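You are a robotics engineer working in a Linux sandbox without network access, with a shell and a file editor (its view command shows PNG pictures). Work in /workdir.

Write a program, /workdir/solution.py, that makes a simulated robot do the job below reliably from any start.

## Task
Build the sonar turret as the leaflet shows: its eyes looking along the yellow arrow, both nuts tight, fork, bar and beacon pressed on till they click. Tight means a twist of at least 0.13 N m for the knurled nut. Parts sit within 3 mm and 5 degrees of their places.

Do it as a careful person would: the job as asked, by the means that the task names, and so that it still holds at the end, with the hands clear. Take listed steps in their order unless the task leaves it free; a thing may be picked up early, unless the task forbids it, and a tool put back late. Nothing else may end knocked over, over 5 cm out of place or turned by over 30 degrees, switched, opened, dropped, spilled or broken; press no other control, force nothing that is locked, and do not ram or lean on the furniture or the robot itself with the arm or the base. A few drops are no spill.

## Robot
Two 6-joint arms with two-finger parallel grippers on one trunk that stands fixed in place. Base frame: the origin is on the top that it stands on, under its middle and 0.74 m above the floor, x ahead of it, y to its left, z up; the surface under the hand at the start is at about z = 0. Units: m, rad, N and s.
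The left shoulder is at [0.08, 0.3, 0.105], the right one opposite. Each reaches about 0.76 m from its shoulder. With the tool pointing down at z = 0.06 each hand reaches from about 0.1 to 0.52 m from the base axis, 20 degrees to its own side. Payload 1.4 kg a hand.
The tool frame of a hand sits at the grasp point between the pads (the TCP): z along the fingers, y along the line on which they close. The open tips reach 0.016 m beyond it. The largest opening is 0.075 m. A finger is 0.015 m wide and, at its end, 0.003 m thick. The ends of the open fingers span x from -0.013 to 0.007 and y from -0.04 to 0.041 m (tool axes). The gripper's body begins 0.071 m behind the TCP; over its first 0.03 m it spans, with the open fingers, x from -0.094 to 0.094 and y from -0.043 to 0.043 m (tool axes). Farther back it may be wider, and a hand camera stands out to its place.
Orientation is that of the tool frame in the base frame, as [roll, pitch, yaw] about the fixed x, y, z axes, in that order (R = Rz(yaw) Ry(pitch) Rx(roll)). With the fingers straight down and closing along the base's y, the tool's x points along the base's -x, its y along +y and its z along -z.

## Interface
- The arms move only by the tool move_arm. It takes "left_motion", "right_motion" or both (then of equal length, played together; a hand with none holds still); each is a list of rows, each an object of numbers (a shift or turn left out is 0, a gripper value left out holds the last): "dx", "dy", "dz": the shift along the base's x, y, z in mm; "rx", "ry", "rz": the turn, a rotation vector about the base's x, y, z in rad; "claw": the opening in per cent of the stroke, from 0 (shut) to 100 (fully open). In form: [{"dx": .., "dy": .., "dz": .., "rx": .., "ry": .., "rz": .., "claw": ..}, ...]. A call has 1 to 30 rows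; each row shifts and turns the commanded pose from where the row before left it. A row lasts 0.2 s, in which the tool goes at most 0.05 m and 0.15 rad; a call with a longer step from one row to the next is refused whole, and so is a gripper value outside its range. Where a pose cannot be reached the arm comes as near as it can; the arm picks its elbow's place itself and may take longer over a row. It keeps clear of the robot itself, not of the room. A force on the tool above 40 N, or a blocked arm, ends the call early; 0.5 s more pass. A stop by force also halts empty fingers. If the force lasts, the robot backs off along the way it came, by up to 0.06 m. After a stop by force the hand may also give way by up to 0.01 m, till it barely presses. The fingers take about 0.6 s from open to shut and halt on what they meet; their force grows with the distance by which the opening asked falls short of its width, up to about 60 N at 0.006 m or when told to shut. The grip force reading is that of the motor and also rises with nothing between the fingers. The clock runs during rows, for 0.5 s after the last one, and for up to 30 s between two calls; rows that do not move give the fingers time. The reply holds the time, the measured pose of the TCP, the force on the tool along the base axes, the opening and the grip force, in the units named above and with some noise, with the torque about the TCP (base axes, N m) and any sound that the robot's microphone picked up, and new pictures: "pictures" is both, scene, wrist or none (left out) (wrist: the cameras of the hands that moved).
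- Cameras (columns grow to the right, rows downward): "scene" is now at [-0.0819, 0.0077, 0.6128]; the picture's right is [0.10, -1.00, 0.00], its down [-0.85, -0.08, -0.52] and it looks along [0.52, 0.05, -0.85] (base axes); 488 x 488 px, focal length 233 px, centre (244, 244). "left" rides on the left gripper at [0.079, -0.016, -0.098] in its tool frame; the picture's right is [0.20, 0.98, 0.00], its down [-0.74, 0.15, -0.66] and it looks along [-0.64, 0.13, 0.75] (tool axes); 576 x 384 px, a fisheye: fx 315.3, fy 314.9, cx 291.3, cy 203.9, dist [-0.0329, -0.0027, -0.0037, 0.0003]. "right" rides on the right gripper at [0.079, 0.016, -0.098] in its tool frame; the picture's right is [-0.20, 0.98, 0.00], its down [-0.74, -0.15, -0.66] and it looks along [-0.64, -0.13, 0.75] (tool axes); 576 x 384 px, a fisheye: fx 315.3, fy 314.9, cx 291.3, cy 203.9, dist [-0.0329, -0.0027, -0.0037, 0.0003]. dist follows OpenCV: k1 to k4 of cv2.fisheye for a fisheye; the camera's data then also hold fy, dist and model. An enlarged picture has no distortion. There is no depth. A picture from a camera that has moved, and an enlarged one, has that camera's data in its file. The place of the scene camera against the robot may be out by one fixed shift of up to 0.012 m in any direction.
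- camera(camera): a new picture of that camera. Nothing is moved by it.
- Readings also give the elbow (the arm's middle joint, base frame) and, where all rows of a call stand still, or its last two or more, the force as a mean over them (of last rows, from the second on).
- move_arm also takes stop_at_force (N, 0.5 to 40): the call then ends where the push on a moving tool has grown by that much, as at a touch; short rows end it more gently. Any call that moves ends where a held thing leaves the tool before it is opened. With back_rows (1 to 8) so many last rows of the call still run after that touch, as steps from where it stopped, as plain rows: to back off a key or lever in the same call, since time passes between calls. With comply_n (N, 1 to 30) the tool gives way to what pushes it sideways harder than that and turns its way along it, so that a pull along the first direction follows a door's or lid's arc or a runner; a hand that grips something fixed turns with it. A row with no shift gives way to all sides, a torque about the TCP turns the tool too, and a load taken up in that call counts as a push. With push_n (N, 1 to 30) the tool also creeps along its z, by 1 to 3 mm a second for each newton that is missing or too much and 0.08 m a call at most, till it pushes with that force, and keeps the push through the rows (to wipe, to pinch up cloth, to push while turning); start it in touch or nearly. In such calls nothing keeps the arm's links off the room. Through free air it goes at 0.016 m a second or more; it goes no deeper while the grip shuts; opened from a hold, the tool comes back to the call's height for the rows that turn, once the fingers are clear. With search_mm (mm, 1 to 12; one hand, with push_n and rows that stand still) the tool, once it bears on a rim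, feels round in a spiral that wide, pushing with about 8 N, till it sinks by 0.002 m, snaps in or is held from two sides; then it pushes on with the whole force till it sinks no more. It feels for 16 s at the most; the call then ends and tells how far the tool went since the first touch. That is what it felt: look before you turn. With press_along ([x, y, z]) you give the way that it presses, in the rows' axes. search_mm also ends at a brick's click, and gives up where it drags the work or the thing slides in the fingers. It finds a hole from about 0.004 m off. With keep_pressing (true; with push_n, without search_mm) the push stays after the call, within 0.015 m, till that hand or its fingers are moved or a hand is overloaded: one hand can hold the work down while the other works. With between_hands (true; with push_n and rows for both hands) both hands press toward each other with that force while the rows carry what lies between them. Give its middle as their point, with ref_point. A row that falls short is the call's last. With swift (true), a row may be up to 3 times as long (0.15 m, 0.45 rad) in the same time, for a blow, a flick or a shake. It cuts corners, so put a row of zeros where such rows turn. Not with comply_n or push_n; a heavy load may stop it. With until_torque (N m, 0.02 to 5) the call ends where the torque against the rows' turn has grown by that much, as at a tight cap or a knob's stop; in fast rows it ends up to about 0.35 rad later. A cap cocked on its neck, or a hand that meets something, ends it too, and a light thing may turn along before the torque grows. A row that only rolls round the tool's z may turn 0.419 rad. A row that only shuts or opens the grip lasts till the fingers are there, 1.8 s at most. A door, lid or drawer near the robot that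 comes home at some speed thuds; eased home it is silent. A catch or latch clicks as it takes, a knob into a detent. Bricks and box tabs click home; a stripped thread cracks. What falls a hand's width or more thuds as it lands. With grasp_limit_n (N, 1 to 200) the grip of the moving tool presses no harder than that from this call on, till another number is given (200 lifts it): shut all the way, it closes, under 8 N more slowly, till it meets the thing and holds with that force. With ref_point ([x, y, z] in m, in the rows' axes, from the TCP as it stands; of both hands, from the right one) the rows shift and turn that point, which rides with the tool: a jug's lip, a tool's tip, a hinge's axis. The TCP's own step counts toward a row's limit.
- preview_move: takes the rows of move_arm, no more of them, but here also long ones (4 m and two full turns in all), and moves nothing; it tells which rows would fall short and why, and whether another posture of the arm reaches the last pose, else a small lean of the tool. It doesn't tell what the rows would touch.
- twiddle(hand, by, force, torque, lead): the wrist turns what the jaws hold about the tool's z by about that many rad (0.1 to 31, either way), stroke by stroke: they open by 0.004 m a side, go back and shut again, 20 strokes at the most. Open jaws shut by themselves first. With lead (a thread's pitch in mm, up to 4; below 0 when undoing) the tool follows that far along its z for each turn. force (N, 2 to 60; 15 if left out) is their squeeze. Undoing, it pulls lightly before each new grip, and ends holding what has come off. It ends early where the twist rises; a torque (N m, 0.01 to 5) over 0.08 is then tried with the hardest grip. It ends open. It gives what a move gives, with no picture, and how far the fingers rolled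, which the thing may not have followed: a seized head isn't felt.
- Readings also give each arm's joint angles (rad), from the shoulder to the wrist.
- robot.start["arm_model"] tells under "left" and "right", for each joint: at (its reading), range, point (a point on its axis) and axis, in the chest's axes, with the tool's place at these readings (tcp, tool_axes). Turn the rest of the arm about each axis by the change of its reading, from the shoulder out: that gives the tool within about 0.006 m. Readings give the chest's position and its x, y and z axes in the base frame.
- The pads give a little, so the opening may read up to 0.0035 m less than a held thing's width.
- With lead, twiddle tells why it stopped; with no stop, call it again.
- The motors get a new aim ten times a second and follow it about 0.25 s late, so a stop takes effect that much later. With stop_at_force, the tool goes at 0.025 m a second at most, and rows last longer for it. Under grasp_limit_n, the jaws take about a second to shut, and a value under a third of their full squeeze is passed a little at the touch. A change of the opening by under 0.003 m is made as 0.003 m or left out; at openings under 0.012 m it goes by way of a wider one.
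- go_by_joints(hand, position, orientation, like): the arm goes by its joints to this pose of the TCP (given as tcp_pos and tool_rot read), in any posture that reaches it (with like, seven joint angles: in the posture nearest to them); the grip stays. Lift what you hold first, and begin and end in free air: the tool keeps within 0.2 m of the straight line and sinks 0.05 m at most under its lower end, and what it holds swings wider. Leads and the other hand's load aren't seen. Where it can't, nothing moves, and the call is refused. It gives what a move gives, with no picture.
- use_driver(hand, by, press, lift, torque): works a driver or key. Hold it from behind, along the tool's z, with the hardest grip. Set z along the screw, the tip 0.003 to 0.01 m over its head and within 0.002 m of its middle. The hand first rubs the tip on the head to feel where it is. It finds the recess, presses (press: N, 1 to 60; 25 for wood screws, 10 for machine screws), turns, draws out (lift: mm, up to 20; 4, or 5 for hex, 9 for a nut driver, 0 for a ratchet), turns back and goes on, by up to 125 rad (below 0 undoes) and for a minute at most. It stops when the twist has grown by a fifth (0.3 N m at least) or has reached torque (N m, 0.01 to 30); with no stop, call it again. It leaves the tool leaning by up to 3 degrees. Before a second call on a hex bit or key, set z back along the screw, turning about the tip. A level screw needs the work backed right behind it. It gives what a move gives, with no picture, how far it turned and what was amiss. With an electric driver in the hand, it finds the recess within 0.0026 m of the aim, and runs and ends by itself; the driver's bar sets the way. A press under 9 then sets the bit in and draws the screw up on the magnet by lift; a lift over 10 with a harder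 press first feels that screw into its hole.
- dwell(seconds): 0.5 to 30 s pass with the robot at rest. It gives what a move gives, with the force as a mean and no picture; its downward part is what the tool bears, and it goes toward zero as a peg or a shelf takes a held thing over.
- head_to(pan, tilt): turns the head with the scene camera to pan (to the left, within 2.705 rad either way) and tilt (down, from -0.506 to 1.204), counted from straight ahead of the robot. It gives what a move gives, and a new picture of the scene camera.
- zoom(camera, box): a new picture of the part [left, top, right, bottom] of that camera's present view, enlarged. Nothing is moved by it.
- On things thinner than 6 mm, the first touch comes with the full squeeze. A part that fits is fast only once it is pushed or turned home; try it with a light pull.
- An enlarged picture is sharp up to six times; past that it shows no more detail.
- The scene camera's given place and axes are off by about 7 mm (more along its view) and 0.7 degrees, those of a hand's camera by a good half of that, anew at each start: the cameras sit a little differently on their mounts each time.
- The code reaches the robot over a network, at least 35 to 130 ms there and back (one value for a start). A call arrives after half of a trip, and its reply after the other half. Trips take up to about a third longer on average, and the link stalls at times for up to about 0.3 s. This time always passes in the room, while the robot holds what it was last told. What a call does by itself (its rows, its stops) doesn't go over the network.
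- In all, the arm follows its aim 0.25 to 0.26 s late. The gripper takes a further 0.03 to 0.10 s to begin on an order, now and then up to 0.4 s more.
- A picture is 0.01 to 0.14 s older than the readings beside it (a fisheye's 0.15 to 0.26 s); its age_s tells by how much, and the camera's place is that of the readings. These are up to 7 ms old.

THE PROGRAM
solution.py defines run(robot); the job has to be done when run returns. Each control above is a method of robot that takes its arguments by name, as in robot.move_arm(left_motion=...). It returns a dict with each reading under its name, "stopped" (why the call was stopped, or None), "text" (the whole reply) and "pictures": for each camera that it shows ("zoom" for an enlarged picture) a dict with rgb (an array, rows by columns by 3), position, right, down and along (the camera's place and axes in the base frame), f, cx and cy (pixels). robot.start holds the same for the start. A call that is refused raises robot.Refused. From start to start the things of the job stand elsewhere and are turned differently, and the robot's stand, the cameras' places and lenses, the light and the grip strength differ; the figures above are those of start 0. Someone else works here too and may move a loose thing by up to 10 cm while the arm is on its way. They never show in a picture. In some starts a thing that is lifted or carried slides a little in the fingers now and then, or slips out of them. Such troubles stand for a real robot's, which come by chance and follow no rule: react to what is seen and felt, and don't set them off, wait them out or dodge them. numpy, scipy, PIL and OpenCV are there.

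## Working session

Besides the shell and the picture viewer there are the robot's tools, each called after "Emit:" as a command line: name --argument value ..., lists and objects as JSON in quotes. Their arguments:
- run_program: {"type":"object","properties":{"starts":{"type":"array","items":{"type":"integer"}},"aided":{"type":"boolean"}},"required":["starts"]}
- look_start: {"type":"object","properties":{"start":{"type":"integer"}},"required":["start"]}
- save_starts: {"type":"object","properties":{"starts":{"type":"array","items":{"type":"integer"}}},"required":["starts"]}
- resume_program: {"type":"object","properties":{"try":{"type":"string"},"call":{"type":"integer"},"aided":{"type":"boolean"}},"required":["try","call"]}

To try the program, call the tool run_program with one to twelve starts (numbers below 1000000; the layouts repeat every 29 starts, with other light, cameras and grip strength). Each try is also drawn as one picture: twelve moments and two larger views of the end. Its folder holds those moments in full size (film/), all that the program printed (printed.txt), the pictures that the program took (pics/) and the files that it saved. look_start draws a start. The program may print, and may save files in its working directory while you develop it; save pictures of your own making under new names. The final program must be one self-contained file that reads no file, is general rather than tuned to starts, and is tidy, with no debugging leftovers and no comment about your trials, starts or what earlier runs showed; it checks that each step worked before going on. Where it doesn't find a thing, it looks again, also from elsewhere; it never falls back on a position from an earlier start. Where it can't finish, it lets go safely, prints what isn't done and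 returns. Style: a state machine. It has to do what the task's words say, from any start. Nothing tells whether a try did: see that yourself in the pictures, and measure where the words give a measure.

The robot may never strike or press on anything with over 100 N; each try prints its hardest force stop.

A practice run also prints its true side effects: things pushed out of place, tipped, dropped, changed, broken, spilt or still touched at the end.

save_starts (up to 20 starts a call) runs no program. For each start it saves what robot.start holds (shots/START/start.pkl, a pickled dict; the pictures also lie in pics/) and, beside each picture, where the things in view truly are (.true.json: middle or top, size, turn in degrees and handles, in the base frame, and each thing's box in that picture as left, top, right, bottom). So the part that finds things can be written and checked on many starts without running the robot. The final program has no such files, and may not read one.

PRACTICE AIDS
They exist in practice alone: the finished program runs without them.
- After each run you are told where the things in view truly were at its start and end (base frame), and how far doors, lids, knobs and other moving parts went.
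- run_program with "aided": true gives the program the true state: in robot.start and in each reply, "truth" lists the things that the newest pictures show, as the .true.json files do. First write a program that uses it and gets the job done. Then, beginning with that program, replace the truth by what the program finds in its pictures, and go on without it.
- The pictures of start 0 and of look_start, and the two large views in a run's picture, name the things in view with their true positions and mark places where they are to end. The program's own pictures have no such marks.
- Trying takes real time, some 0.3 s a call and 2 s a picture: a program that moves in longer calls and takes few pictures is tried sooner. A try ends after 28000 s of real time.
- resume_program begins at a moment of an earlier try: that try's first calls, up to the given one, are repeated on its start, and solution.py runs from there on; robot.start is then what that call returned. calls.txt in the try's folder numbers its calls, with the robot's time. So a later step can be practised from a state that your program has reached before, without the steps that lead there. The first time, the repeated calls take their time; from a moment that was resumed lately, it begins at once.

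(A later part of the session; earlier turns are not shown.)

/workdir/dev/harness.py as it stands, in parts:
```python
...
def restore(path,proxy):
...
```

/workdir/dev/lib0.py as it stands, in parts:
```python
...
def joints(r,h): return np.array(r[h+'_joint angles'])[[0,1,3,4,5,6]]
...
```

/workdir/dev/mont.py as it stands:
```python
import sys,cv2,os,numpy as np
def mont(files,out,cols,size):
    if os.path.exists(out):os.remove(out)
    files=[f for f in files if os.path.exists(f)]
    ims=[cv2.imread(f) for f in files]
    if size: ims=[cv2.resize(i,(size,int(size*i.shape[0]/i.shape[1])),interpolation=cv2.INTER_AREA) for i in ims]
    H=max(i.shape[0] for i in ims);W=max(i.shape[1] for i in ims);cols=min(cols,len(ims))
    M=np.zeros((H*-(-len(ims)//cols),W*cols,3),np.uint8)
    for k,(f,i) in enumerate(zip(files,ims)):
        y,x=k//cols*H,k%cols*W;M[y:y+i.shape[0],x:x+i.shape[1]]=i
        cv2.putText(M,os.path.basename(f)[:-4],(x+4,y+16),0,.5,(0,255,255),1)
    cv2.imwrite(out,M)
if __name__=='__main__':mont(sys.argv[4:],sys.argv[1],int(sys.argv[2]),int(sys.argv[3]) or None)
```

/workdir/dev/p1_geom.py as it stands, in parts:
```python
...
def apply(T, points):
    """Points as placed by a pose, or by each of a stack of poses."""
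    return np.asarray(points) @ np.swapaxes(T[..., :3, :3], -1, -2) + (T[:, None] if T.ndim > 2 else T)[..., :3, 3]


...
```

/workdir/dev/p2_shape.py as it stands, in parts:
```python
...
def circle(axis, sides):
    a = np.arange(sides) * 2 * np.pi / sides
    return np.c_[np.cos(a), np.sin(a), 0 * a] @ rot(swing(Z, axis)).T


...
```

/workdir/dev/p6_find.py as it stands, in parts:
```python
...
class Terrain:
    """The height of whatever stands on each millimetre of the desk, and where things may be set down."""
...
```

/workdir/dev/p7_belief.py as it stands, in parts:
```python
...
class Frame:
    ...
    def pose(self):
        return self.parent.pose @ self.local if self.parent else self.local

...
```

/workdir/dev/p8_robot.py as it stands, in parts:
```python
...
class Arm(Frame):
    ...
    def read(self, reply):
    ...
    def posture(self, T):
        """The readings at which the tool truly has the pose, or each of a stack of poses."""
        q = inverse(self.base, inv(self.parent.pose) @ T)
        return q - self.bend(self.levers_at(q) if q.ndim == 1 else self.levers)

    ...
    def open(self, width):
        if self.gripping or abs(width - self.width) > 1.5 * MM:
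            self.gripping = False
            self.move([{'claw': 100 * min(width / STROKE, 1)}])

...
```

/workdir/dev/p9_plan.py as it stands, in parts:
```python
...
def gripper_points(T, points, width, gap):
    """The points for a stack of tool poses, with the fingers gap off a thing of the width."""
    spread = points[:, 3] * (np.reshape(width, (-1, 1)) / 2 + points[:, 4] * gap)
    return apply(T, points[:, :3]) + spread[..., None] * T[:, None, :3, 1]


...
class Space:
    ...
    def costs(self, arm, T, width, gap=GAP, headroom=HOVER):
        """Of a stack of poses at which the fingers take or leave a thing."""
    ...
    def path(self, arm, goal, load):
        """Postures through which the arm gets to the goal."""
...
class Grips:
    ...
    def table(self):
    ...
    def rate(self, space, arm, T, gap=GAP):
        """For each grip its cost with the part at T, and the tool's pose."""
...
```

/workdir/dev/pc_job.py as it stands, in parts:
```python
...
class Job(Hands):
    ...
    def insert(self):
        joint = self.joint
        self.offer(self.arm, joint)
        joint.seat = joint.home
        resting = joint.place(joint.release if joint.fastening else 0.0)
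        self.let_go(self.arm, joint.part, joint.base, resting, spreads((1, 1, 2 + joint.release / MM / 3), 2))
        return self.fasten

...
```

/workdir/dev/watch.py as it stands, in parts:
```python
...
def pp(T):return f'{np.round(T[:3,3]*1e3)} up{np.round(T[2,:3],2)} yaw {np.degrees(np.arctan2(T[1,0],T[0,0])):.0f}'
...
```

```bash
cd /workdir/dev; cat pc_job.py; cat watch.py harness.py t1.py ed.py ../lg.sh ../fm.sh
```

```text
from pb_hands import *


# ---------------------------------------------------------------- where the turret is built

def site_costs(bench, terrain, sites):
    """How awkward it is to build the turret with its foot at each of a stack of level poses."""
    back = np.array([inv(site) for site in sites])
    costs = (norm(sites[:, :2, 3] - apply(bench.stand.pose, bench.left.base)[:2]) - 0.27) ** 2 / 0.06 ** 2
    costs += (np.maximum(apply(inv(bench.board), sites[:, :3, 3])[:, 1] + 0.01, 0) / 0.04) ** 2
    from_tall = MM * cv2.distanceTransform((terrain.heights < 0.09).astype(np.uint8), cv2.DIST_L2, 5)
    costs += 20 * shortfall(from_tall[tuple(terrain.cells(sites[:, :3, 3]).T)], 0.19) ** 2
    for part in bench.parts[1:]:
        if part.known:
            points = apply(back, apply(part.pose, part.shape.vertices[::5]))[..., :2]
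            gap = norm(np.maximum(np.abs(points) - bench.foot.shape.high[:2], 0)).min(1)
            costs += 3 * shortfall(gap, 0.045) ** 2 + shortfall(norm(points).min(1), 0.13) ** 2
    return costs


def free_sites(bench, terrain):
    """Poses in which the foot would stand level and free."""
    base = apply(bench.stand.pose, bench.left.base) * (1, 1, 0)
    sites = np.array([pose(rot(yaw * DEG * Z), base + rot(bearing * DEG * Z) @ X * reach * MM) for reach, bearing, yaw
                      in grid(range(215, 330, 12), np.arange(-90, 50, 2.5), range(0, 180, 15))])
    cells = terrain.cells(apply(sites, grid(np.linspace(-68, 68, 15), np.linspace(-40, 40, 9), (0,)) * MM))
    highest, lowest = (t.heights[cells[..., 0], cells[..., 1]] for t in (terrain.widened(9), terrain))
    free = (highest.max(1) - lowest.min(1) < MM) & (highest.max(1) < BOARD_TOP + MM)
    sites[:, 2, 3] = lowest.min(1) - bench.foot.shape.low[2]
    return sites[free & terrain.usable[cells[..., 0], cells[..., 1]].all(1)]


# ---------------------------------------------------------------- the state machine

MOST_MISHAPS, MOST_PICKS = 8, 12


class Job(Hands):
    """Each state is a method that does one step and gives the next state, or None at the end."""

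    def __init__(self, robot):
        super().__init__(robot)
        self.joints = leaflet(*self.parts)
        self.arm, self.calibrated, self.plan = self.left, [], None
        self.site_tries, self.picks, self.mishaps, self.searched = 0, 0, 0, False

    def run(self):
        state = self.wake
        while state:
            try:
                state = state()
            except Trouble as trouble:
                print(f'{state.__name__}: {trouble}')
                self.mishaps += 1
                if state == self.give_up or self.board is None:
                    break
                state = self.recover if self.mishaps <= MOST_MISHAPS else self.give_up
        undone = [joint.title for joint in self.joints if not joint.done]
        print('Not done: ' + ', '.join(undone) + '.' if undone else 'The turret is built.')

    @property
    def joint(self):
        return next((joint for joint in self.joints if not joint.done), None)

    @property
    def held(self):
        return next((part for part in self.parts if part.parent in self.arms), None)

    def use(self, arm, mark):
        """Changes over to an arm; before its first work it is measured against the mark."""
        if arm is not self.arm:
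            self.park(self.arm)
            self.arm = arm
        if arm not in self.calibrated:
            if not self.calibrate(arm, [mark]):
                mark.parent = None
                raise Trouble(f'the {arm.side} hand does not see the {mark.name}')
            self.calibrated.append(arm)

    def wake(self):
        """Takes the arms out of the view and finds the board and the parts."""
        for arm in self.arms:
            arm.follow([DRAWN_BACK, PARKED])
        self.survey(self.aim_head())
        return self.choose

    def choose(self):
        joint = self.joint
        if not joint:
            return self.finish
        if not self.foot.known:
            return self.search
        if not self.calibrated:
            return self.measure
        if self.held:
            return self.put_back if self.held is self.foot else self.deliver
        if joint.part.parent is joint.base:
            return self.fasten
        if not joint.part.known or not (self.searched or all(part.known for part in self.parts)):
            return self.search
        return self.settle if joint is self.joints[0] and self.site_tries < 3 else self.fetch

    def measure(self):
        """Measures the left arm against the foot, and again if the foot was moved meanwhile."""
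        before = self.foot.pose
        self.use(self.left, self.foot)
        self.park(self.left)
        view = self.overview()
        if colour_agreement(self.foot.kind, view, before, self.bodies([self.foot])) < 0.6:
            self.foot.parent, self.calibrated = None, []
            self.stand.loosen(spreads((25, 25, 0), (0, 0, 1)))
            raise Trouble('the foot was moved')
        return self.choose

    def search(self):
        """Looks for lost parts from above, then with the hands from near, starting where they were last."""
        sought = self.joint.part if self.foot.known else self.foot
        last = (sought if norm(sought.pose[:3, 3]) else self.foot).middle
        self.park(self.arm)
        self.survey(self.overview())
        spots = apply(self.board, grid(np.linspace(-0.33, 0.33, 7), np.linspace(-0.27, 0.1, 4), (0.01,)))
        for spot in sorted(spots, key=lambda spot: norm(spot - last)):
            lost = [part for part in self.parts if not part.parent]
            if not lost or self.searched and sought.known:
                break
            space = self.space()
            for arm in self.arms if not self.held else [self.arm]:
                costs, postures = self.vantages(arm, space, spot, 0.12)
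                if len(costs):
                    self.park(self.arms[arm is self.left])
                    self.arm = arm
                    self.travel(arm, space, postures[costs.argmin()])
                    self.look_round(arm, lost, spot)
                    break
        self.searched = True
        if not sought.known:
            self.mishaps += 2
            raise Trouble(f'the {sought.name} is nowhere to be seen')
        return self.choose

    def settle(self):
        """Moves the foot if it stands askew, too near to other parts or out of easy reach."""
        foot, grips, arm, space = self.foot, GRIPS['foot'], self.left, self.space([self.foot])
        self.site_tries += 1
        staying = site_costs(self, space.terrain, foot.pose[None])[0] + 10 * (foot.pose[2, 2] < np.cos(1.5 * DEG))
        sites = free_sites(self, space.terrain)
        costs = site_costs(self, space.terrain, sites) if len(sites) else []
        taking, tools = grips.rate(space, arm, foot.pose)
        options = [(staying + taking.min() * 2 - 1.5, None, None)]
        for i, half_turn in itertools.product(np.argsort(costs)[:12], (0, np.pi)):
            site = sites[i] @ turn(half_turn * Z)
            total = costs[i] + taking + grips.table[2] + grips.rate(space, arm, site, GAP / 2)[0]
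            options.append((total.min(), np.unravel_index(total.argmin(), total.shape), site))
        _, grip, site = min(options, key=lambda option: option[0])
        if site is None:
            self.site_tries = 3
            return self.choose
        self.use(arm, foot)
        if self.pick(arm, foot, grip, tools[grip]):
            self.look(arm, [foot])
            self.set_down(arm, foot, site @ inv(foot.local), site)
            self.identify(arm, foot)
        return self.choose

    def pick(self, arm, part, grip, tool):
        """Takes a part with the grip, unless it turns out to lie otherwise. Tells whether it did."""
        grips = GRIPS[part.name]
        width = grips.table[1][grip]
        self.approach(arm, self.space(), tool, opening=width + 2 * GAP)
        if not self.identify(arm, part):
            return False
        costs, tools = grips.rate(self.space([part]), arm, part.pose)
        moved = difference(tools[grip], tool)
        if np.isinf(costs[grip]) or norm(moved[:3]) > 0.02 or norm(moved[3:]) > 20 * DEG:
            return False
        self.take(arm, part, tools[grip], width)
        return True

    def fetch(self):
        """Picks the next part up, so that it gets to its seat with the fewest changes of grip."""
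        joint, space = self.joint, self.space([self.joint.part])
        self.picks += 1
        if self.picks > MOST_PICKS:
            print(f'{joint.title} cannot be brought into a fit grip')
            return self.give_up
        placing = joint.grips.rate(space, self.left, joint.place(joint.release), GAP / 2)[0]
        self.plan = Plan(joint.grips, space, {self.left: placing, self.right: placing + np.inf},
                         joint.part.pose, joint.shunned)
        cost, arm, grip, tool = self.plan.best()
        if np.isinf(cost):
            raise Trouble(f'there is no way to take {joint.title}')
        self.use(arm, joint.part)
        joint.shunned.append((arm, tool))
        if self.pick(arm, joint.part, grip, tool):
            joint.shunned.clear()
        else:
            joint.shunned.pop()
        return self.choose

    def deliver(self):
        """Carries the held part over its seat, or sets it down to be taken in a better grip."""
        joint, part, arm, space = self.joint, self.held, self.arm, self.space()
        if not self.look_in_hand(arm, part):
            return self.put_back
        seats = joint.grips.variants(joint.home)
        costs = space.costs(arm, joint.base.pose @ shifted(seats, joint.release * Z) @ inv(part.local),
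                            arm.width, GAP / 2) + (0 if arm is self.left else np.inf)
        if np.isinf(costs.min()) and not self.plan.stops:
            self.plan.add_stops()
        cost, tool, resting = self.plan.set_down(arm, part.local, arm.width)
        if np.isinf(min(cost, costs.min())):
            return self.put_back
        if cost < costs.min():
            self.set_down(arm, part, tool, resting)
            self.identify(arm, part)
            return self.choose
        joint.seat = seats[costs.argmin()]
        self.approach(arm, space, joint.tool(joint.entry + 0.012), 0.0)
        self.look(arm, joint.marks)
        return self.insert

    def put_back(self):
        part = self.held
        self.put_away(self.arm, part)
        self.identify(self.arm, part)
        return self.choose

    def insert(self):
        joint = self.joint
        self.offer(self.arm, joint)
        joint.seat = joint.home
        resting = joint.place(joint.release if joint.fastening else 0.0)
        self.let_go(self.arm, joint.part, joint.base, resting, spreads((1, 1, 2 + joint.release / MM / 3), 2))
        return self.fasten

    def fasten(self):
        """Checks that the part sits in its place, and presses or screws it home."""
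        joint, arm = self.joint, self.arm
        if not self.inspect(arm, joint):
            joint.part.parent = None
            raise Trouble(f'{joint.title} did not stay on its seat')
        if not joint.within(joint.entry - 1.5 * MM) or abs(joint.offset()[5]) > 3.5 * DEG:
            joint.part.attach(self.room)
            raise Trouble(f'{joint.title} sits askew')
        if joint.fastening == 'screw':
            print(f'{joint.title} withstood {self.screw(arm, joint):.2f} N m')
            joint.part.loosen(spreads((0, 0, 2), 0))
            if not (self.inspect(arm, joint) and joint.within(1.5 * MM)):
                raise Trouble(f'{joint.title} is not down on the plate')
        elif joint.fastening == 'snap':
            if not self.push(arm, joint, (9, 16, 21, 26, 31)):
                raise Trouble(f'{joint.title} did not click')
        elif not joint.within(2 * MM):
            self.push(arm, joint, (4, 8))
            joint.part.loosen(spreads((0, 0, 5), 1))
            if not (self.inspect(arm, joint) and joint.within(2.5 * MM)):
                raise Trouble(f'{joint.title} does not go down')
        axes = np.kron(np.eye(2), joint.base.pose[:3, :3])
        joint.part.put(joint.base, joint.place(), axes @ spreads((0.5, 0.5, 0.3), (0.4, 0.4, 1.5)) @ axes.T)
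        self.inspect(arm, joint)
        joint.done, self.picks, self.mishaps = True, 0, 0
        return self.choose

    def recover(self):
        """Gets the hand clear after a mishap, keeping what it still holds."""
        arm, part = self.arm, self.held
        arm.play([{}] * 2)
        if part and arm.width < 8 * MM:
            part.attach(self.room)
            part.parent = None
        if arm.gripping and not self.held:
            arm.open(arm.width + 10 * MM)
        self.rise(arm, self.space(), 0.02)
        return self.choose

    def give_up(self):
        if self.held:
            self.put_away(self.arm, self.held)
        return self.finish

    def finish(self):
        self.park(self.arm)


def run(robot):
    Job(robot).run()
"""dev: runs the Job with logging"""
import functools,traceback,builtins
from harness import *
import pc_job,pb_hands,p9_plan,pa_bench
from pc_job import *
cv2.setNumThreads(1)
def wrap(cls,name,before=None,after=None):
    f=getattr(cls,name)
    @functools.wraps(f)
    def g(self,*a,**k):
        if before:before(self,*a,**k)
        r=f(self,*a,**k)
        if after:after(self,r,*a,**k)
        return r
    setattr(cls,name,g)
def clock():return getattr(S,'r',{}).get('clock',0)
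def pp(T):return f'{np.round(T[:3,3]*1e3)} up{np.round(T[2,:3],2)} yaw {np.degrees(np.arctan2(T[1,0],T[0,0])):.0f}'
for n in 'wake measure search settle fetch deliver put_back insert fasten recover give_up finish'.split():
    wrap(Job,n,lambda s,n=n:log(f'== {n} {s.joint and s.joint.title} t={clock():.0f} cpu={time.process_time():.0f}'))
def ck(s):
    if s.joint and not s.held and s.joint.part.parent is not s.joint.base and getattr(S,'ckj',None) is not s.joint and s.calibrated:
        S.ckj=s.joint;save(s,s.joint.part.name)
wrap(Job,'choose',ck)
def best(s,r):
    if getattr(S,'lastplan',None)!=(id(s),len(s.stops)) and (s.stops or r[0]<=REGRIP_COST+1):S.lastplan=(id(s),len(s.stops));log(f'plan {r[0]:.2f} {r[1].side}',tuple(map(int,r[2])),'toolz',r[3][:3,2],'stops',len(s.stops))
wrap(Plan,'best',None,best)
wrap(Bench,'find',None,lambda s,r,view,parts,*a,**k:[log('  find',p.name,pp(p.pose) if p in r else 'NOT FOUND') for p in parts])
wrap(Bench,'survey',lambda s,v:cv2.imwrite(f'survey{S.n:03d}.jpg',v.rgb[...,::-1]))
def lr(s,r,arm,parts,point):
    os.makedirs('fits',exist_ok=True)
wrap(Bench,'identify',None,lambda s,r,arm,p:log('  identify',p.name,r,pp(p.pose)))
wrap(Arm,'shut',None,lambda s,r,f,w:log(f'  shut {s.width*1e3:.1f}/{w*1e3:.1f}') if f!=NUT_GRIP else None)
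wrap(Hands,'set_down',lambda s,arm,p,tool,T:log('  set_down',p.name,pp(T),'toolz',tool[:3,2]))
wrap(Hands,'wiggle',None,lambda s,r,arm,j,*a,**k:log('  wiggle',j.offset()*U))
wrap(Hands,'inspect',None,lambda s,r,arm,j:log('  inspect',r,j.offset()*U))
wrap(Hands,'offer',lambda s,arm,j:log('  offer toolz',arm.pose[:3,2],'q',arm.q))
def tr(s,r,poses,forces,point,**k):
    if s.gripping and abs(s.width-.019)<.002 and abs(s.q[5])<.7 and np.allclose(forces[0],forces[-1]):log(f"  twist {r[s.side+'_ft_torque'][2]:.2f} roll {s.q[5]:.2f}")
wrap(Arm,'trace',None,tr)
def pr(s,r,T,force=ORIGIN,point=ORIGIN,pace=0):
    if norm(force)>3:log(f'  press {norm(force):.0f}',difference(s.pose,T)[:3]*1e3,r.get(s.side+'_mean force'))
wrap(Arm,'press',None,pr)
pc_job.print=lambda *a:(log('PRINT',*a),builtins.print(*a))
def go(robot,resume=None):
    try:
        if resume:
            job=restore(resume,Proxy(robot));S.r=robot.start;S.ckj=job.joint
            for arm in job.arms:arm.read(robot.start);arm.command=arm.read_pose
            job.wake=job.choose
        else:job=Job(Proxy(robot))
        job.run()
        log('END',clock())
    except Exception:
        log('CRASH',traceback.format_exc()[-900:])
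"""development wrapper: counts calls, draws fits, checkpoints"""
import sys,os,pickle,time,glob
from pa_bench import *
import pa_bench
from dbg import draw
np.set_printoptions(precision=2,suppress=True,linewidth=170)
U=np.r_[[1000]*3,[180/np.pi]*3]
LOG=open('log.txt','a',buffering=1)
def log(*a): print(f'[{S.n}]',*a,file=LOG)
class S: n=0;k=0;truth={}
class Proxy:
    def __init__(s,robot): s.r=robot;s.start=robot.start;s.Refused=robot.Refused
    def __getattr__(s,name):
        if name.startswith('_'): raise AttributeError
        def f(**kw):
            r=getattr(s.r,name)(**kw);S.n+=1
            if name!='zoom':S.r=r
            o={k:v for k,v in kw.items() if 'motion' not in k and k not in('box','camera','press_along','grasp_limit_n')}
            extra=[l for l in r['text'].split('\n') if l.split(':')[0] not in s.start and 'mean force' not in l and 'joints allow' not in l and 'stopped in row' not in l and l.strip() and name not in('zoom','head_to')]
            if r['stopped'] or extra or (o and name!='head_to'): log(name,o,r['stopped'],extra)
            return r
        return f
_match=Bench.match
def match(self,arm,view,thing,extra=0.0,starts=None):
    d=np.sqrt(np.diag(self.belief.doubt(arm.camera,thing)))*U
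    r=_match(self,arm,view,thing,extra,starts)
    e=difference(r.pose@shift(thing.pivot),thing.pose@shift(thing.pivot))*U
    log(f'  see {thing.name} {r.share:.2f} e',e,'doubt',d)
    im=draw(view,[(thing.shape,r.pose)],self.bodies([thing])+([] if thing is arm.fingers else [(arm.fingers.shape,arm.pose)]),gain=1.3)
    cv2.putText(im,f'{r.share:.2f}',(500,26),0,.9,(0,255,255),2)
    os.makedirs('fits',exist_ok=True);S.k+=1;cv2.imwrite(f'fits/{S.n:03d}_{S.k%10}{thing.name}.jpg',im,[1,85])
    return r
Bench.match=match
class Pk(pickle.Pickler):
    def persistent_id(s,o):
        if isinstance(o,Proxy):return('robot',)
        for nm,D in(('K',KINDS),('S',SHAPES),('G',GRIPS)):
            if isinstance(o,(Kind,Shape,Grips)):
                for k,v in D.items():
                    if v is o:return(nm,k)
        if isinstance(o,np.ndarray) and o.size>1e6:
            import zlib;return('A',zlib.compress(o.tobytes(),1),o.shape,o.dtype.str)
def save(obj,tag):
    Pk(open(f'ck_{S.n:03d}_{tag}.pkl','wb')).dump((S.n,obj));log('checkpoint',tag)
def restore(path,proxy):
    class Up(pickle.Unpickler):
        def persistent_load(s,p):
            if p[0]=='robot':return proxy
            if p[0]=='A':
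                import zlib;return np.frombuffer(zlib.decompress(p[1]),p[3]).reshape(p[2]).copy()
            return{'K':KINDS,'S':SHAPES,'G':GRIPS}[p[0]][p[1]]
    S.n,obj=Up(open(sorted(glob.glob(path))[-1],'rb')).load();return obj
import sys,os;sys.path.insert(0,'/workdir/dev');os.chdir('/tmp')
from watch import *
job=restore('/workdir/runs/048_start7/ck_289*',None)
j=job.joint;arm=job.left
job.ground=Terrain(usable=job.ground.usable)
space=job.space(job.parts)
for r in range(60,125,8):
  for b in (0,35):
    p=apply(job.stand.pose,arm.base*(1,1,0)+r*MM*rot(b*DEG*Z)@X)
    c,T=j.grips.rate(space,arm,shift(p))
    g=np.unravel_index(c.argmin(),c.shape)
    print(r,b,c.min().round(2),np.isfinite(c).sum(),T[g][:3,2],arm.posture(T[g]))
def sub(p,*pairs):
    p='/workdir/dev/'+p;s=open(p).read()
    for a,b in zip(pairs[::2],pairs[1::2]):
        assert s.count(a)==1,(p,a,s.count(a))
        s=s.replace(a,b)
    open(p,'w').write(s)
def span(p,a,b,new):
    """replace from a up to (not including) b"""
    p='/workdir/dev/'+p;s=open(p).read()
    assert s.count(a)==1,(a,s.count(a))
    i=s.index(a);j=s.index(b,i) if b else len(s)
    open(p,'w').write(s[:i]+new+s[j:])
#!/bin/bash
# lg.sh [run] : compact log
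d=$(ls -d /workdir/runs/${1:-*}* | tail -1); sed -e 's/ doubt.*//' -e 's/np.int64//g' -e 's/  */ /g' -e 's/\(\.[0-9][0-9]\)[0-9]*/\1/g' -e 's/\[ /[/g' $d/log.txt | cut -c1-${W:-170}
#!/bin/bash
# fm.sh run cols size pattern...
r=$1;c=$2;s=$3;shift 3
f=();for p in "$@"; do f+=($(ls /workdir/runs/$r/fits/$p)); done
python /workdir/dev/mont.py /workdir/pics/m.png $c $s "${f[@]}"
```

```bash
cd /workdir/dev; cat > build.py <<'EOF'
"""concatenates the modules into one file: build.py OUT"""
import re,sys
mods='p1_geom p2_shape p3_parts p4_vision p5_kin p6_find p7_belief p8_robot p9_plan pa_bench pb_hands pc_job'.split()
head=open('/workdir/dev/head.txt').read()
parts=[re.sub(r'^from p\w+ import \*\n','',open(f'/workdir/dev/{m}.py').read(),flags=re.M).strip('\n') for m in mods]
text=head+'\n'+'\n\n\n'.join(parts)+'\n'
open(sys.argv[1],'w').write(text)
for i,l in enumerate(text.split('\n')):
    if len(l)>120:print('long line',i+1,l[:60])
print(len(text.split('\n')),'lines')
EOF
cat > head.txt <<'EOF'
"""Builds the sonar turret: servo, plate, two nuts, fork, sensor, bar and beacon, in the leaflet's order.

The parts are found by fitting models of them to the cameras' pictures, and a Kalman filter joins all
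sightings with the errors of the arms. The job itself is the state machine Job, at the end of the file.
"""
EOF
python build.py /tmp/sol.py; python -m pyflakes /tmp/sol.py 2>&1 | head; cd /workdir; W=170 ./lg.sh 048_start3 | grep -v 'see ' | tail -30
```

```text
long line 1541             thing.loosen(np.outer(error, error) * surprise /
2189 lines
python3.13: No module named pyflakes
[265] plan inf left (0, 0) toolz [0. 0.02 1. ] stops 39
[265] PRINT fetch: there is no way to take the second nut
[265] == recover the second nut t=458 cpu=41
[267] == fetch the second nut t=463 cpu=41
[267] plan inf left (0, 0) toolz [0. 0.02 1. ] stops 39
[267] PRINT fetch: there is no way to take the second nut
[267] == recover the second nut t=463 cpu=43
[269] == fetch the second nut t=467 cpu=43
[269] plan inf left (0, 0) toolz [0. 0.02 1. ] stops 39
[269] PRINT fetch: there is no way to take the second nut
[269] == recover the second nut t=467 cpu=45
[271] == fetch the second nut t=472 cpu=46
[271] plan inf left (0, 0) toolz [0. 0.02 1. ] stops 39
[271] PRINT fetch: there is no way to take the second nut
[271] == recover the second nut t=472 cpu=48
[273] == fetch the second nut t=476 cpu=48
[273] plan inf left (0, 0) toolz [0. 0.02 1. ] stops 39
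[273] PRINT fetch: there is no way to take the second nut
[273] == recover the second nut t=476 cpu=50
[275] == fetch the second nut t=481 cpu=50
[275] plan inf left (0, 0) toolz [0. 0.02 1. ] stops 39
[275] PRINT fetch: there is no way to take the second nut
[275] == recover the second nut t=481 cpu=53
[277] == fetch the second nut t=485 cpu=53
[277] plan inf left (0, 0) toolz [0. 0.02 1. ] stops 39
[277] PRINT fetch: there is no way to take the second nut
[277] == give_up the second nut t=485 cpu=55
[277] == finish the second nut t=485 cpu=55
[278] PRINT Not done: the second nut, the fork, the sensor, the bar, the beacon.
[278] END 491.4
```

```bash
cd /workdir; W=170 ./lg.sh 048_start7 | tail -60; ls runs/048_start7/*.pkl runs/048_start3/*.pkl runs/048_start1/*.pkl
```

```text
[435] find fork [95. 197. 7.] up[0.02 0.99 0.12] yaw 75
[435] find sensor [124. 271. 13.] up[0.03 1. 0.02] yaw -13
[435] find bar [387. 402. 11.] up[0. -0.01 1. ] yaw 89
[435] find beacon [111. 34. 11.] up[0.2 0.97 -0.11] yaw -157
[435] find nut NOT FOUND
[437] find nut NOT FOUND
[437] find nut NOT FOUND
[440] find nut NOT FOUND
[440] find nut NOT FOUND
[442] find nut NOT FOUND
[442] find nut NOT FOUND
[444] find nut NOT FOUND
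[444] find nut NOT FOUND
[446] find nut NOT FOUND
[446] find nut NOT FOUND
[448] find nut NOT FOUND
[448] find nut NOT FOUND
[450] find nut NOT FOUND
[450] find nut NOT FOUND
[453] find nut NOT FOUND
[453] find nut NOT FOUND
[456] find nut NOT FOUND
[456] find nut NOT FOUND
[458] find nut NOT FOUND
[458] find nut NOT FOUND
[460] find nut NOT FOUND
[460] find nut NOT FOUND
[462] find nut NOT FOUND
[462] find nut NOT FOUND
[464] find nut NOT FOUND
[464] find nut NOT FOUND
[466] find nut NOT FOUND
[466] find nut NOT FOUND
[468] find nut NOT FOUND
[468] find nut NOT FOUND
[470] find nut NOT FOUND
[470] find nut NOT FOUND
[472] find nut NOT FOUND
[472] find nut NOT FOUND
[474] find nut NOT FOUND
[474] find nut NOT FOUND
[476] find nut NOT FOUND
[476] find nut NOT FOUND
[478] find nut NOT FOUND
[478] find nut NOT FOUND
[480] find nut NOT FOUND
[480] find nut NOT FOUND
[482] find nut NOT FOUND
[482] find nut NOT FOUND
[485] find nut NOT FOUND
[485] find nut NOT FOUND
[488] find nut NOT FOUND
[488] find nut NOT FOUND
[490] find nut NOT FOUND
[490] find nut NOT FOUND
[490] PRINT search: the nut is nowhere to be seen
[490] == give_up the second nut t=881 cpu=94
[490] == finish the second nut t=881 cpu=94
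[491] PRINT Not done: the second nut, the fork, the sensor, the bar, the beacon.
[491] END 885.0
runs/048_start1/ck_032_servo.pkl
runs/048_start1/ck_078_plate.pkl
runs/048_start1/ck_103_nut.pkl
runs/048_start1/ck_235_nut.pkl
runs/048_start1/ck_367_fork.pkl
runs/048_start1/ck_422_sensor.pkl
runs/048_start1/ck_493_bar.pkl
runs/048_start3/ck_030_servo.pkl
runs/048_start3/ck_092_plate.pkl
runs/048_start3/ck_118_nut.pkl
runs/048_start3/ck_256_nut.pkl
runs/048_start7/ck_034_servo.pkl
runs/048_start7/ck_131_plate.pkl
runs/048_start7/ck_156_nut.pkl
runs/048_start7/ck_289_nut.pkl
```

```bash
cd /workdir; W=170 ./lg.sh 048_start7 | awk -F'[][]' '$2>=285 && $2<=345' | head -70; ls runs/048_start7/survey*; cat runs/048_start7/printed.txt | head -20; ls runs/048_start7
```

```text
[287] PRINT the first nut withstood 0.31 N m
[288] see foot 0.86 e [0.09 0.42 -0.6 0.44 0.39 -0.03]
[288] see plate 0.74 e [-0.7 -0.12 -0.05 0.57 0.89 -0.58]
[288] see nut 0.76 e [-0.46 -0.05 -0.47 0.18 -0.22 -0.1 ]
[288] inspect True [0.02 -0.38 -0.95 0.33 0.28 -0. ]
[289] see foot 0.86 e [0.21 -0.1 -0.05 0.2 0.38 -0.05]
[289] see plate 0.76 e [-0.03 -0.01 0. 0.09 0.2 -0.1 ]
[289] see nut 0.76 e [-0.65 -0.13 0.3 0.04 0.07 -0.29]
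[289] inspect True [-0.43 -0.08 -0.06 0.02 0.03 -0. ]
[289] checkpoint nut
[289] == fetch the second nut t=459 cpu=40
[289] plan 0.36 left (2, 47) toolz [0.05 -0.02 -1. ] stops 0
[292] see nut 0.22 e [18.46 -13.81 4.6 -171.64 17.93 27.87]
[293] find nut [115. 337. 0.] up[0.02 -0.01 1. ] yaw -0
[294] see nut 0.37 e [-1.74 -14.5 -2.42 7.62 -6.89 -0.81]
[294] identify nut False [115. 337. 0.] up[0.02 -0.01 1. ] yaw -0
[294] == search the second nut t=465 cpu=41
[303] find nut NOT FOUND
[303] find fork [95. 197. 7.] up[0.02 0.99 0.12] yaw 75
[303] find sensor [124. 271. 13.] up[0.03 1. 0.02] yaw -13
[303] find bar [387. 402. 11.] up[0. -0.01 1. ] yaw 89
[303] find beacon [111. 34. 11.] up[0.2 0.97 -0.11] yaw -157
[303] find nut NOT FOUND
[305] find nut NOT FOUND
[305] find nut NOT FOUND
[308] find nut NOT FOUND
[308] find nut NOT FOUND
[310] find nut NOT FOUND
[310] find nut NOT FOUND
[312] find nut NOT FOUND
[312] find nut NOT FOUND
[314] find nut NOT FOUND
[314] find nut NOT FOUND
[316] find nut NOT FOUND
[316] find nut NOT FOUND
[318] find nut NOT FOUND
[318] find nut NOT FOUND
[321] find nut NOT FOUND
[321] find nut NOT FOUND
[324] find nut NOT FOUND
[324] find nut NOT FOUND
[326] find nut NOT FOUND
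[326] find nut NOT FOUND
[328] find nut NOT FOUND
[328] find nut NOT FOUND
[330] find nut NOT FOUND
[330] find nut NOT FOUND
[332] find nut NOT FOUND
[332] find nut NOT FOUND
[334] find nut NOT FOUND
[334] find nut NOT FOUND
[336] find nut NOT FOUND
[336] find nut NOT FOUND
[338] find nut NOT FOUND
[338] find nut NOT FOUND
[340] find nut NOT FOUND
[340] find nut NOT FOUND
[342] find nut NOT FOUND
[342] find nut NOT FOUND
[344] find nut NOT FOUND
[344] find nut NOT FOUND
runs/048_start7/survey011.jpg
runs/048_start7/survey042.jpg
runs/048_start7/survey303.jpg
runs/048_start7/survey369.jpg
runs/048_start7/survey435.jpg
the first nut withstood 0.31 N m
search: the nut is nowhere to be seen
search: the nut is nowhere to be seen
search: the nut is nowhere to be seen
Not done: the second nut, the fork, the sensor, the bar, the beacon.
calls.txt
ck_034_servo.pkl
ck_131_plate.pkl
ck_156_nut.pkl
ck_289_nut.pkl
film
film.png
fits
log.txt
pics
printed.txt
solution.py
survey011.jpg
survey042.jpg
survey303.jpg
survey369.jpg
survey435.jpg
```

```bash
cd /workdir; python dev/mont.py pics/m.png 2 700 runs/048_start7/fits/292_* runs/048_start7/fits/294_* runs/048_start7/survey303.jpg runs/048_start7/survey011.jpg
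```

```text
(no output)
```

View /workdir/pics/m.png

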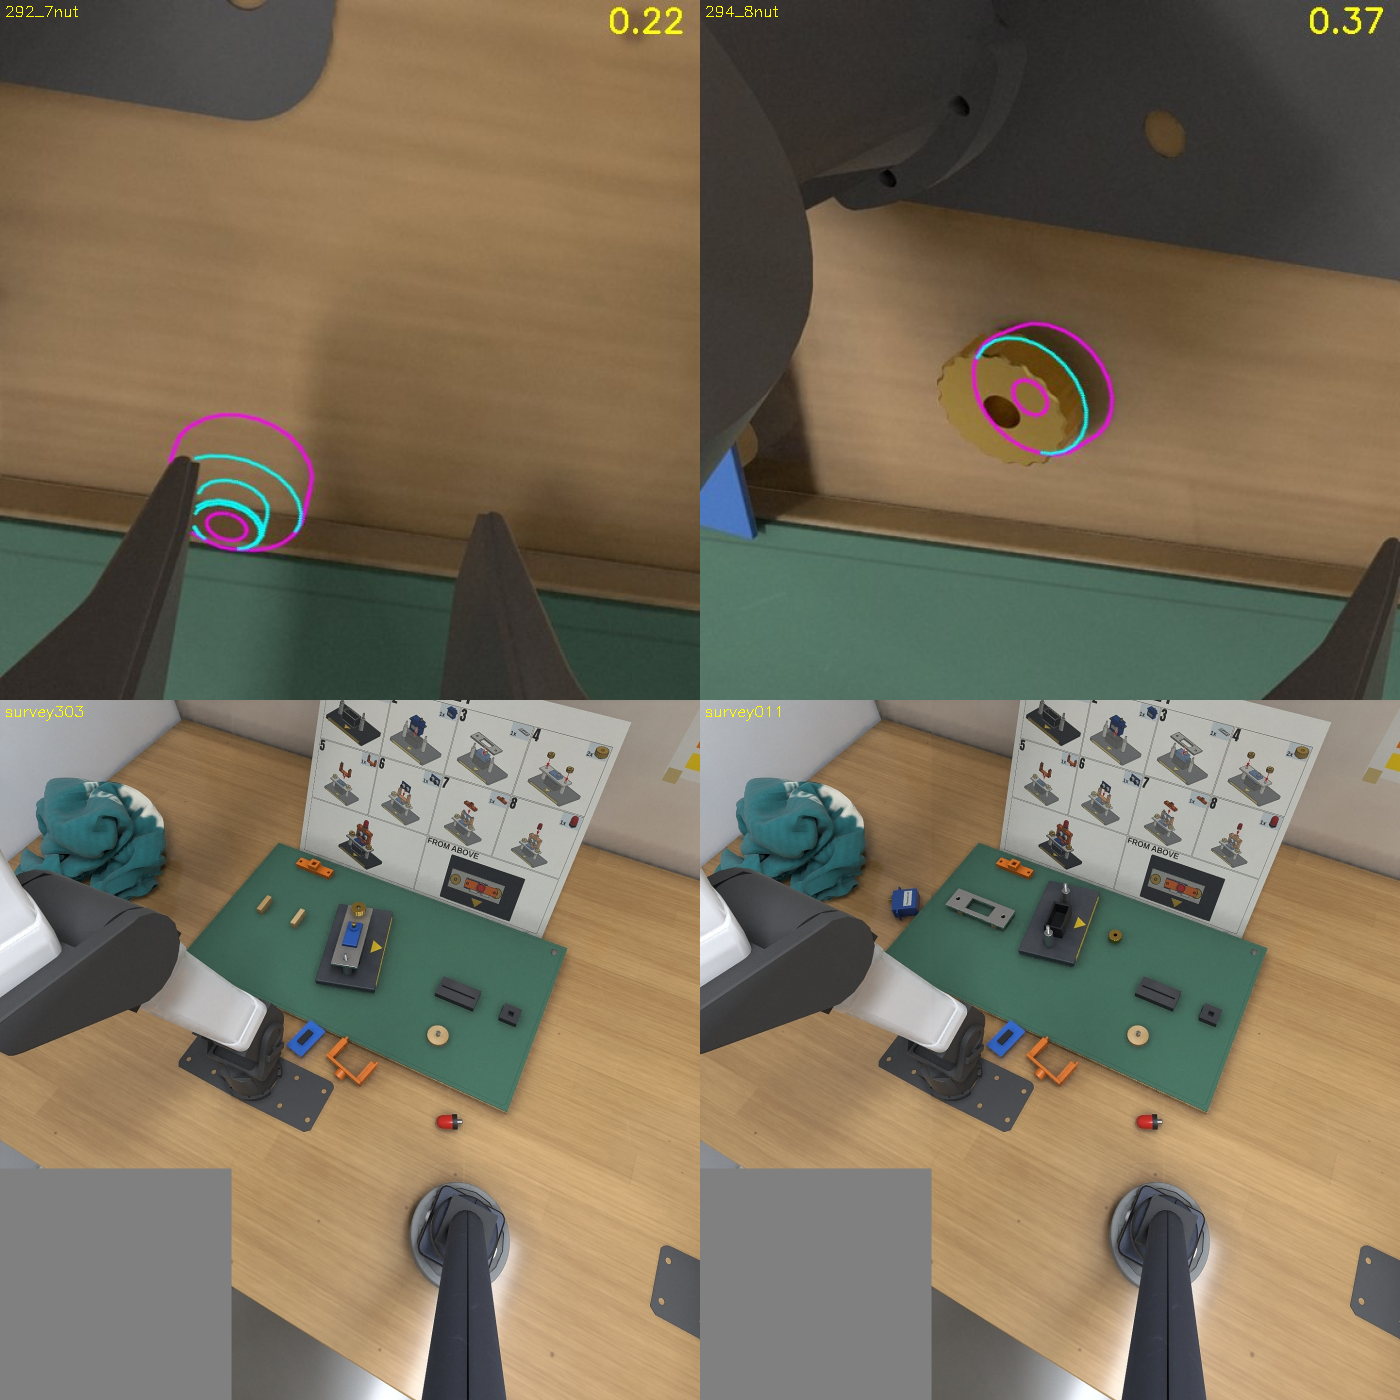

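```bash
cd /workdir/dev; cat > t1.py <<'EOF'
import sys,os;sys.path.insert(0,'/workdir/dev');os.chdir('/tmp')
from watch import *
job=restore('/workdir/runs/048_start7/ck_289*',None)
j=job.joint;arm=job.left
base=apply(job.stand.pose,arm.base);print('base',base)
for jt in job.joints[4:]:
    sp=job.space([jt.part])
    print(jt.title,pp(jt.part.pose),[ (jt.grips.rate(sp,a,jt.part.pose)[0]+jt.grips.table[2]).min().round(2) for a in job.arms])
job.ground=Terrain(usable=job.ground.usable)
space=job.space(job.parts)
Rs=np.array([rot(t*DEG*d)@rot(y*DEG*Z)@DOWN for y in range(0,360,30) for t,ds in((0,[X]),(15,circle(Z,6)),(30,circle(Z,8)),(42,circle(Z,12))) for d in ds])
for r in range(60,125,8):
  for b in (0,35,-60):
    p=apply(job.stand.pose,arm.base*(1,1,0)+r*MM*rot(b*DEG*Z)@X)+4*MM*Z
    T=np.array([pose(R,p-R@at(1,0,16)*MM) for R in Rs])
    low=gripper_points(T,TIPS,np.zeros(len(T)),0)[...,2].min(1)
    T[:,2,3]+=2.5*MM-low
    c=space.costs(arm,T,0,0,0.02)
    i=c.argmin()
    print(r,b,c.min().round(2),np.isfinite(c).sum(),T[i][:3,2],arm.posture(T[i]))
EOF
OMP_NUM_THREADS=1 python t1.py
```

```text
base [0.05 0.3  0.1 ]
the fork [ 95. 197.   7.] up[0.02 0.99 0.12] yaw 75 [np.float64(inf), np.float64(inf)]
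the sensor [124. 271.  13.] up[0.03 1.   0.02] yaw -13 [np.float64(inf), np.float64(inf)]
the bar [387. 402.  11.] up[ 0.   -0.01  1.  ] yaw 89 [np.float64(0.28), np.float64(inf)]
the beacon [111.  34.  11.] up[ 0.2   0.97 -0.11] yaw -157 [np.float64(0.0), np.float64(0.17)]
60 0 2.61 8 [-0.67  0.   -0.74] [-0.25  0.13  0.88  1.3  -0.14  1.36]
60 35 2.62 8 [-0.58 -0.33 -0.74] [ 0.79  0.13  0.88  1.3   0.21 -1.4 ]
60 -60 inf 0 [ 0.  0. -1.] [-0.61 -0.72  1.15  1.16  0.02 -0.63]
68 0 2.31 16 [-0.5   0.   -0.87] [-0.22  0.01  0.91  1.19 -0.08  0.83]
68 35 1.68 15 [-0.35 -0.35 -0.87] [ 0.89  0.03  0.9   1.18  0.08 -0.72]
68 -60 inf 0 [ 0.  0. -1.] [-0.64 -0.68  1.13  1.13  0.02 -0.67]
76 0 0.94 20 [-0.5   0.   -0.87] [-0.21  0.04  0.88  1.19 -0.08  0.84]
76 35 0.65 21 [-0.35 -0.35 -0.87] [ 0.88  0.06  0.87  1.18  0.08 -0.73]
76 -60 inf 0 [ 0.  0. -1.] [-0.67 -0.64  1.12  1.1   0.02 -0.7 ]
84 0 0.94 30 [-0.5   0.   -0.87] [-0.2   0.06  0.85  1.2  -0.07  0.85]
84 35 0.37 28 [-0.5   0.   -0.87] [0.13 0.08 0.87 1.16 0.09 0.61]
84 -60 inf 0 [ 0.  0. -1.] [-0.7  -0.59  1.1   1.07  0.02 -0.72]
92 0 0.66 34 [-0.35  0.35 -0.87] [-0.61  0.03  0.9   1.17  0.11  0.91]
92 35 0.37 38 [-0.5   0.   -0.87] [0.15 0.1  0.84 1.16 0.1  0.62]
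92 -60 2.25 9 [-0.67  0.   -0.74] [-0.67  0.06  0.84  1.3  -0.4   1.54]
100 0 0.11 50 [-0.22  0.13 -0.97] [-0.37 -0.17  0.94  1.08  0.07  0.65]
100 35 0.26 45 [-0.22 -0.13 -0.97] [ 0.34 -0.19  0.94  1.1  -0.02  0.84]
100 -60 0.39 40 [-0.5   0.   -0.87] [-0.35  0.04  0.91  1.14 -0.15 -0.86]
108 0 0.11 59 [-0.22  0.13 -0.97] [-0.35 -0.14  0.91  1.07  0.07  0.66]
108 35 0.14 57 [-0.   -0.26 -0.97] [ 1.14 -0.24  0.98  1.08 -0.08 -0.97]
108 -60 0.12 51 [ 0.    0.26 -0.97] [-1.4  -0.14  0.91  1.07  0.07  0.67]
116 0 0.12 72 [-0.22  0.13 -0.97] [-0.34 -0.11  0.89  1.06  0.07  0.68]
116 35 0.06 70 [-0.22  0.13 -0.97] [ 0.12 -0.18  0.95  1.03  0.18  0.6 ]
116 -60 0.12 66 [ 0.    0.26 -0.97] [-1.38 -0.11  0.89  1.06  0.07  0.68]
124 0 0.03 75 [ 0.  0. -1.] [-0.26 -0.4   1.01  0.97  0.03  0.76]
124 35 0.03 82 [ 0.  0. -1.] [ 0.33 -0.41  1.02  0.97  0.03  0.83]
124 -60 0.03 73 [ 0.  0. -1.] [-1.31 -0.4   1.01  0.97  0.02  0.76]
```

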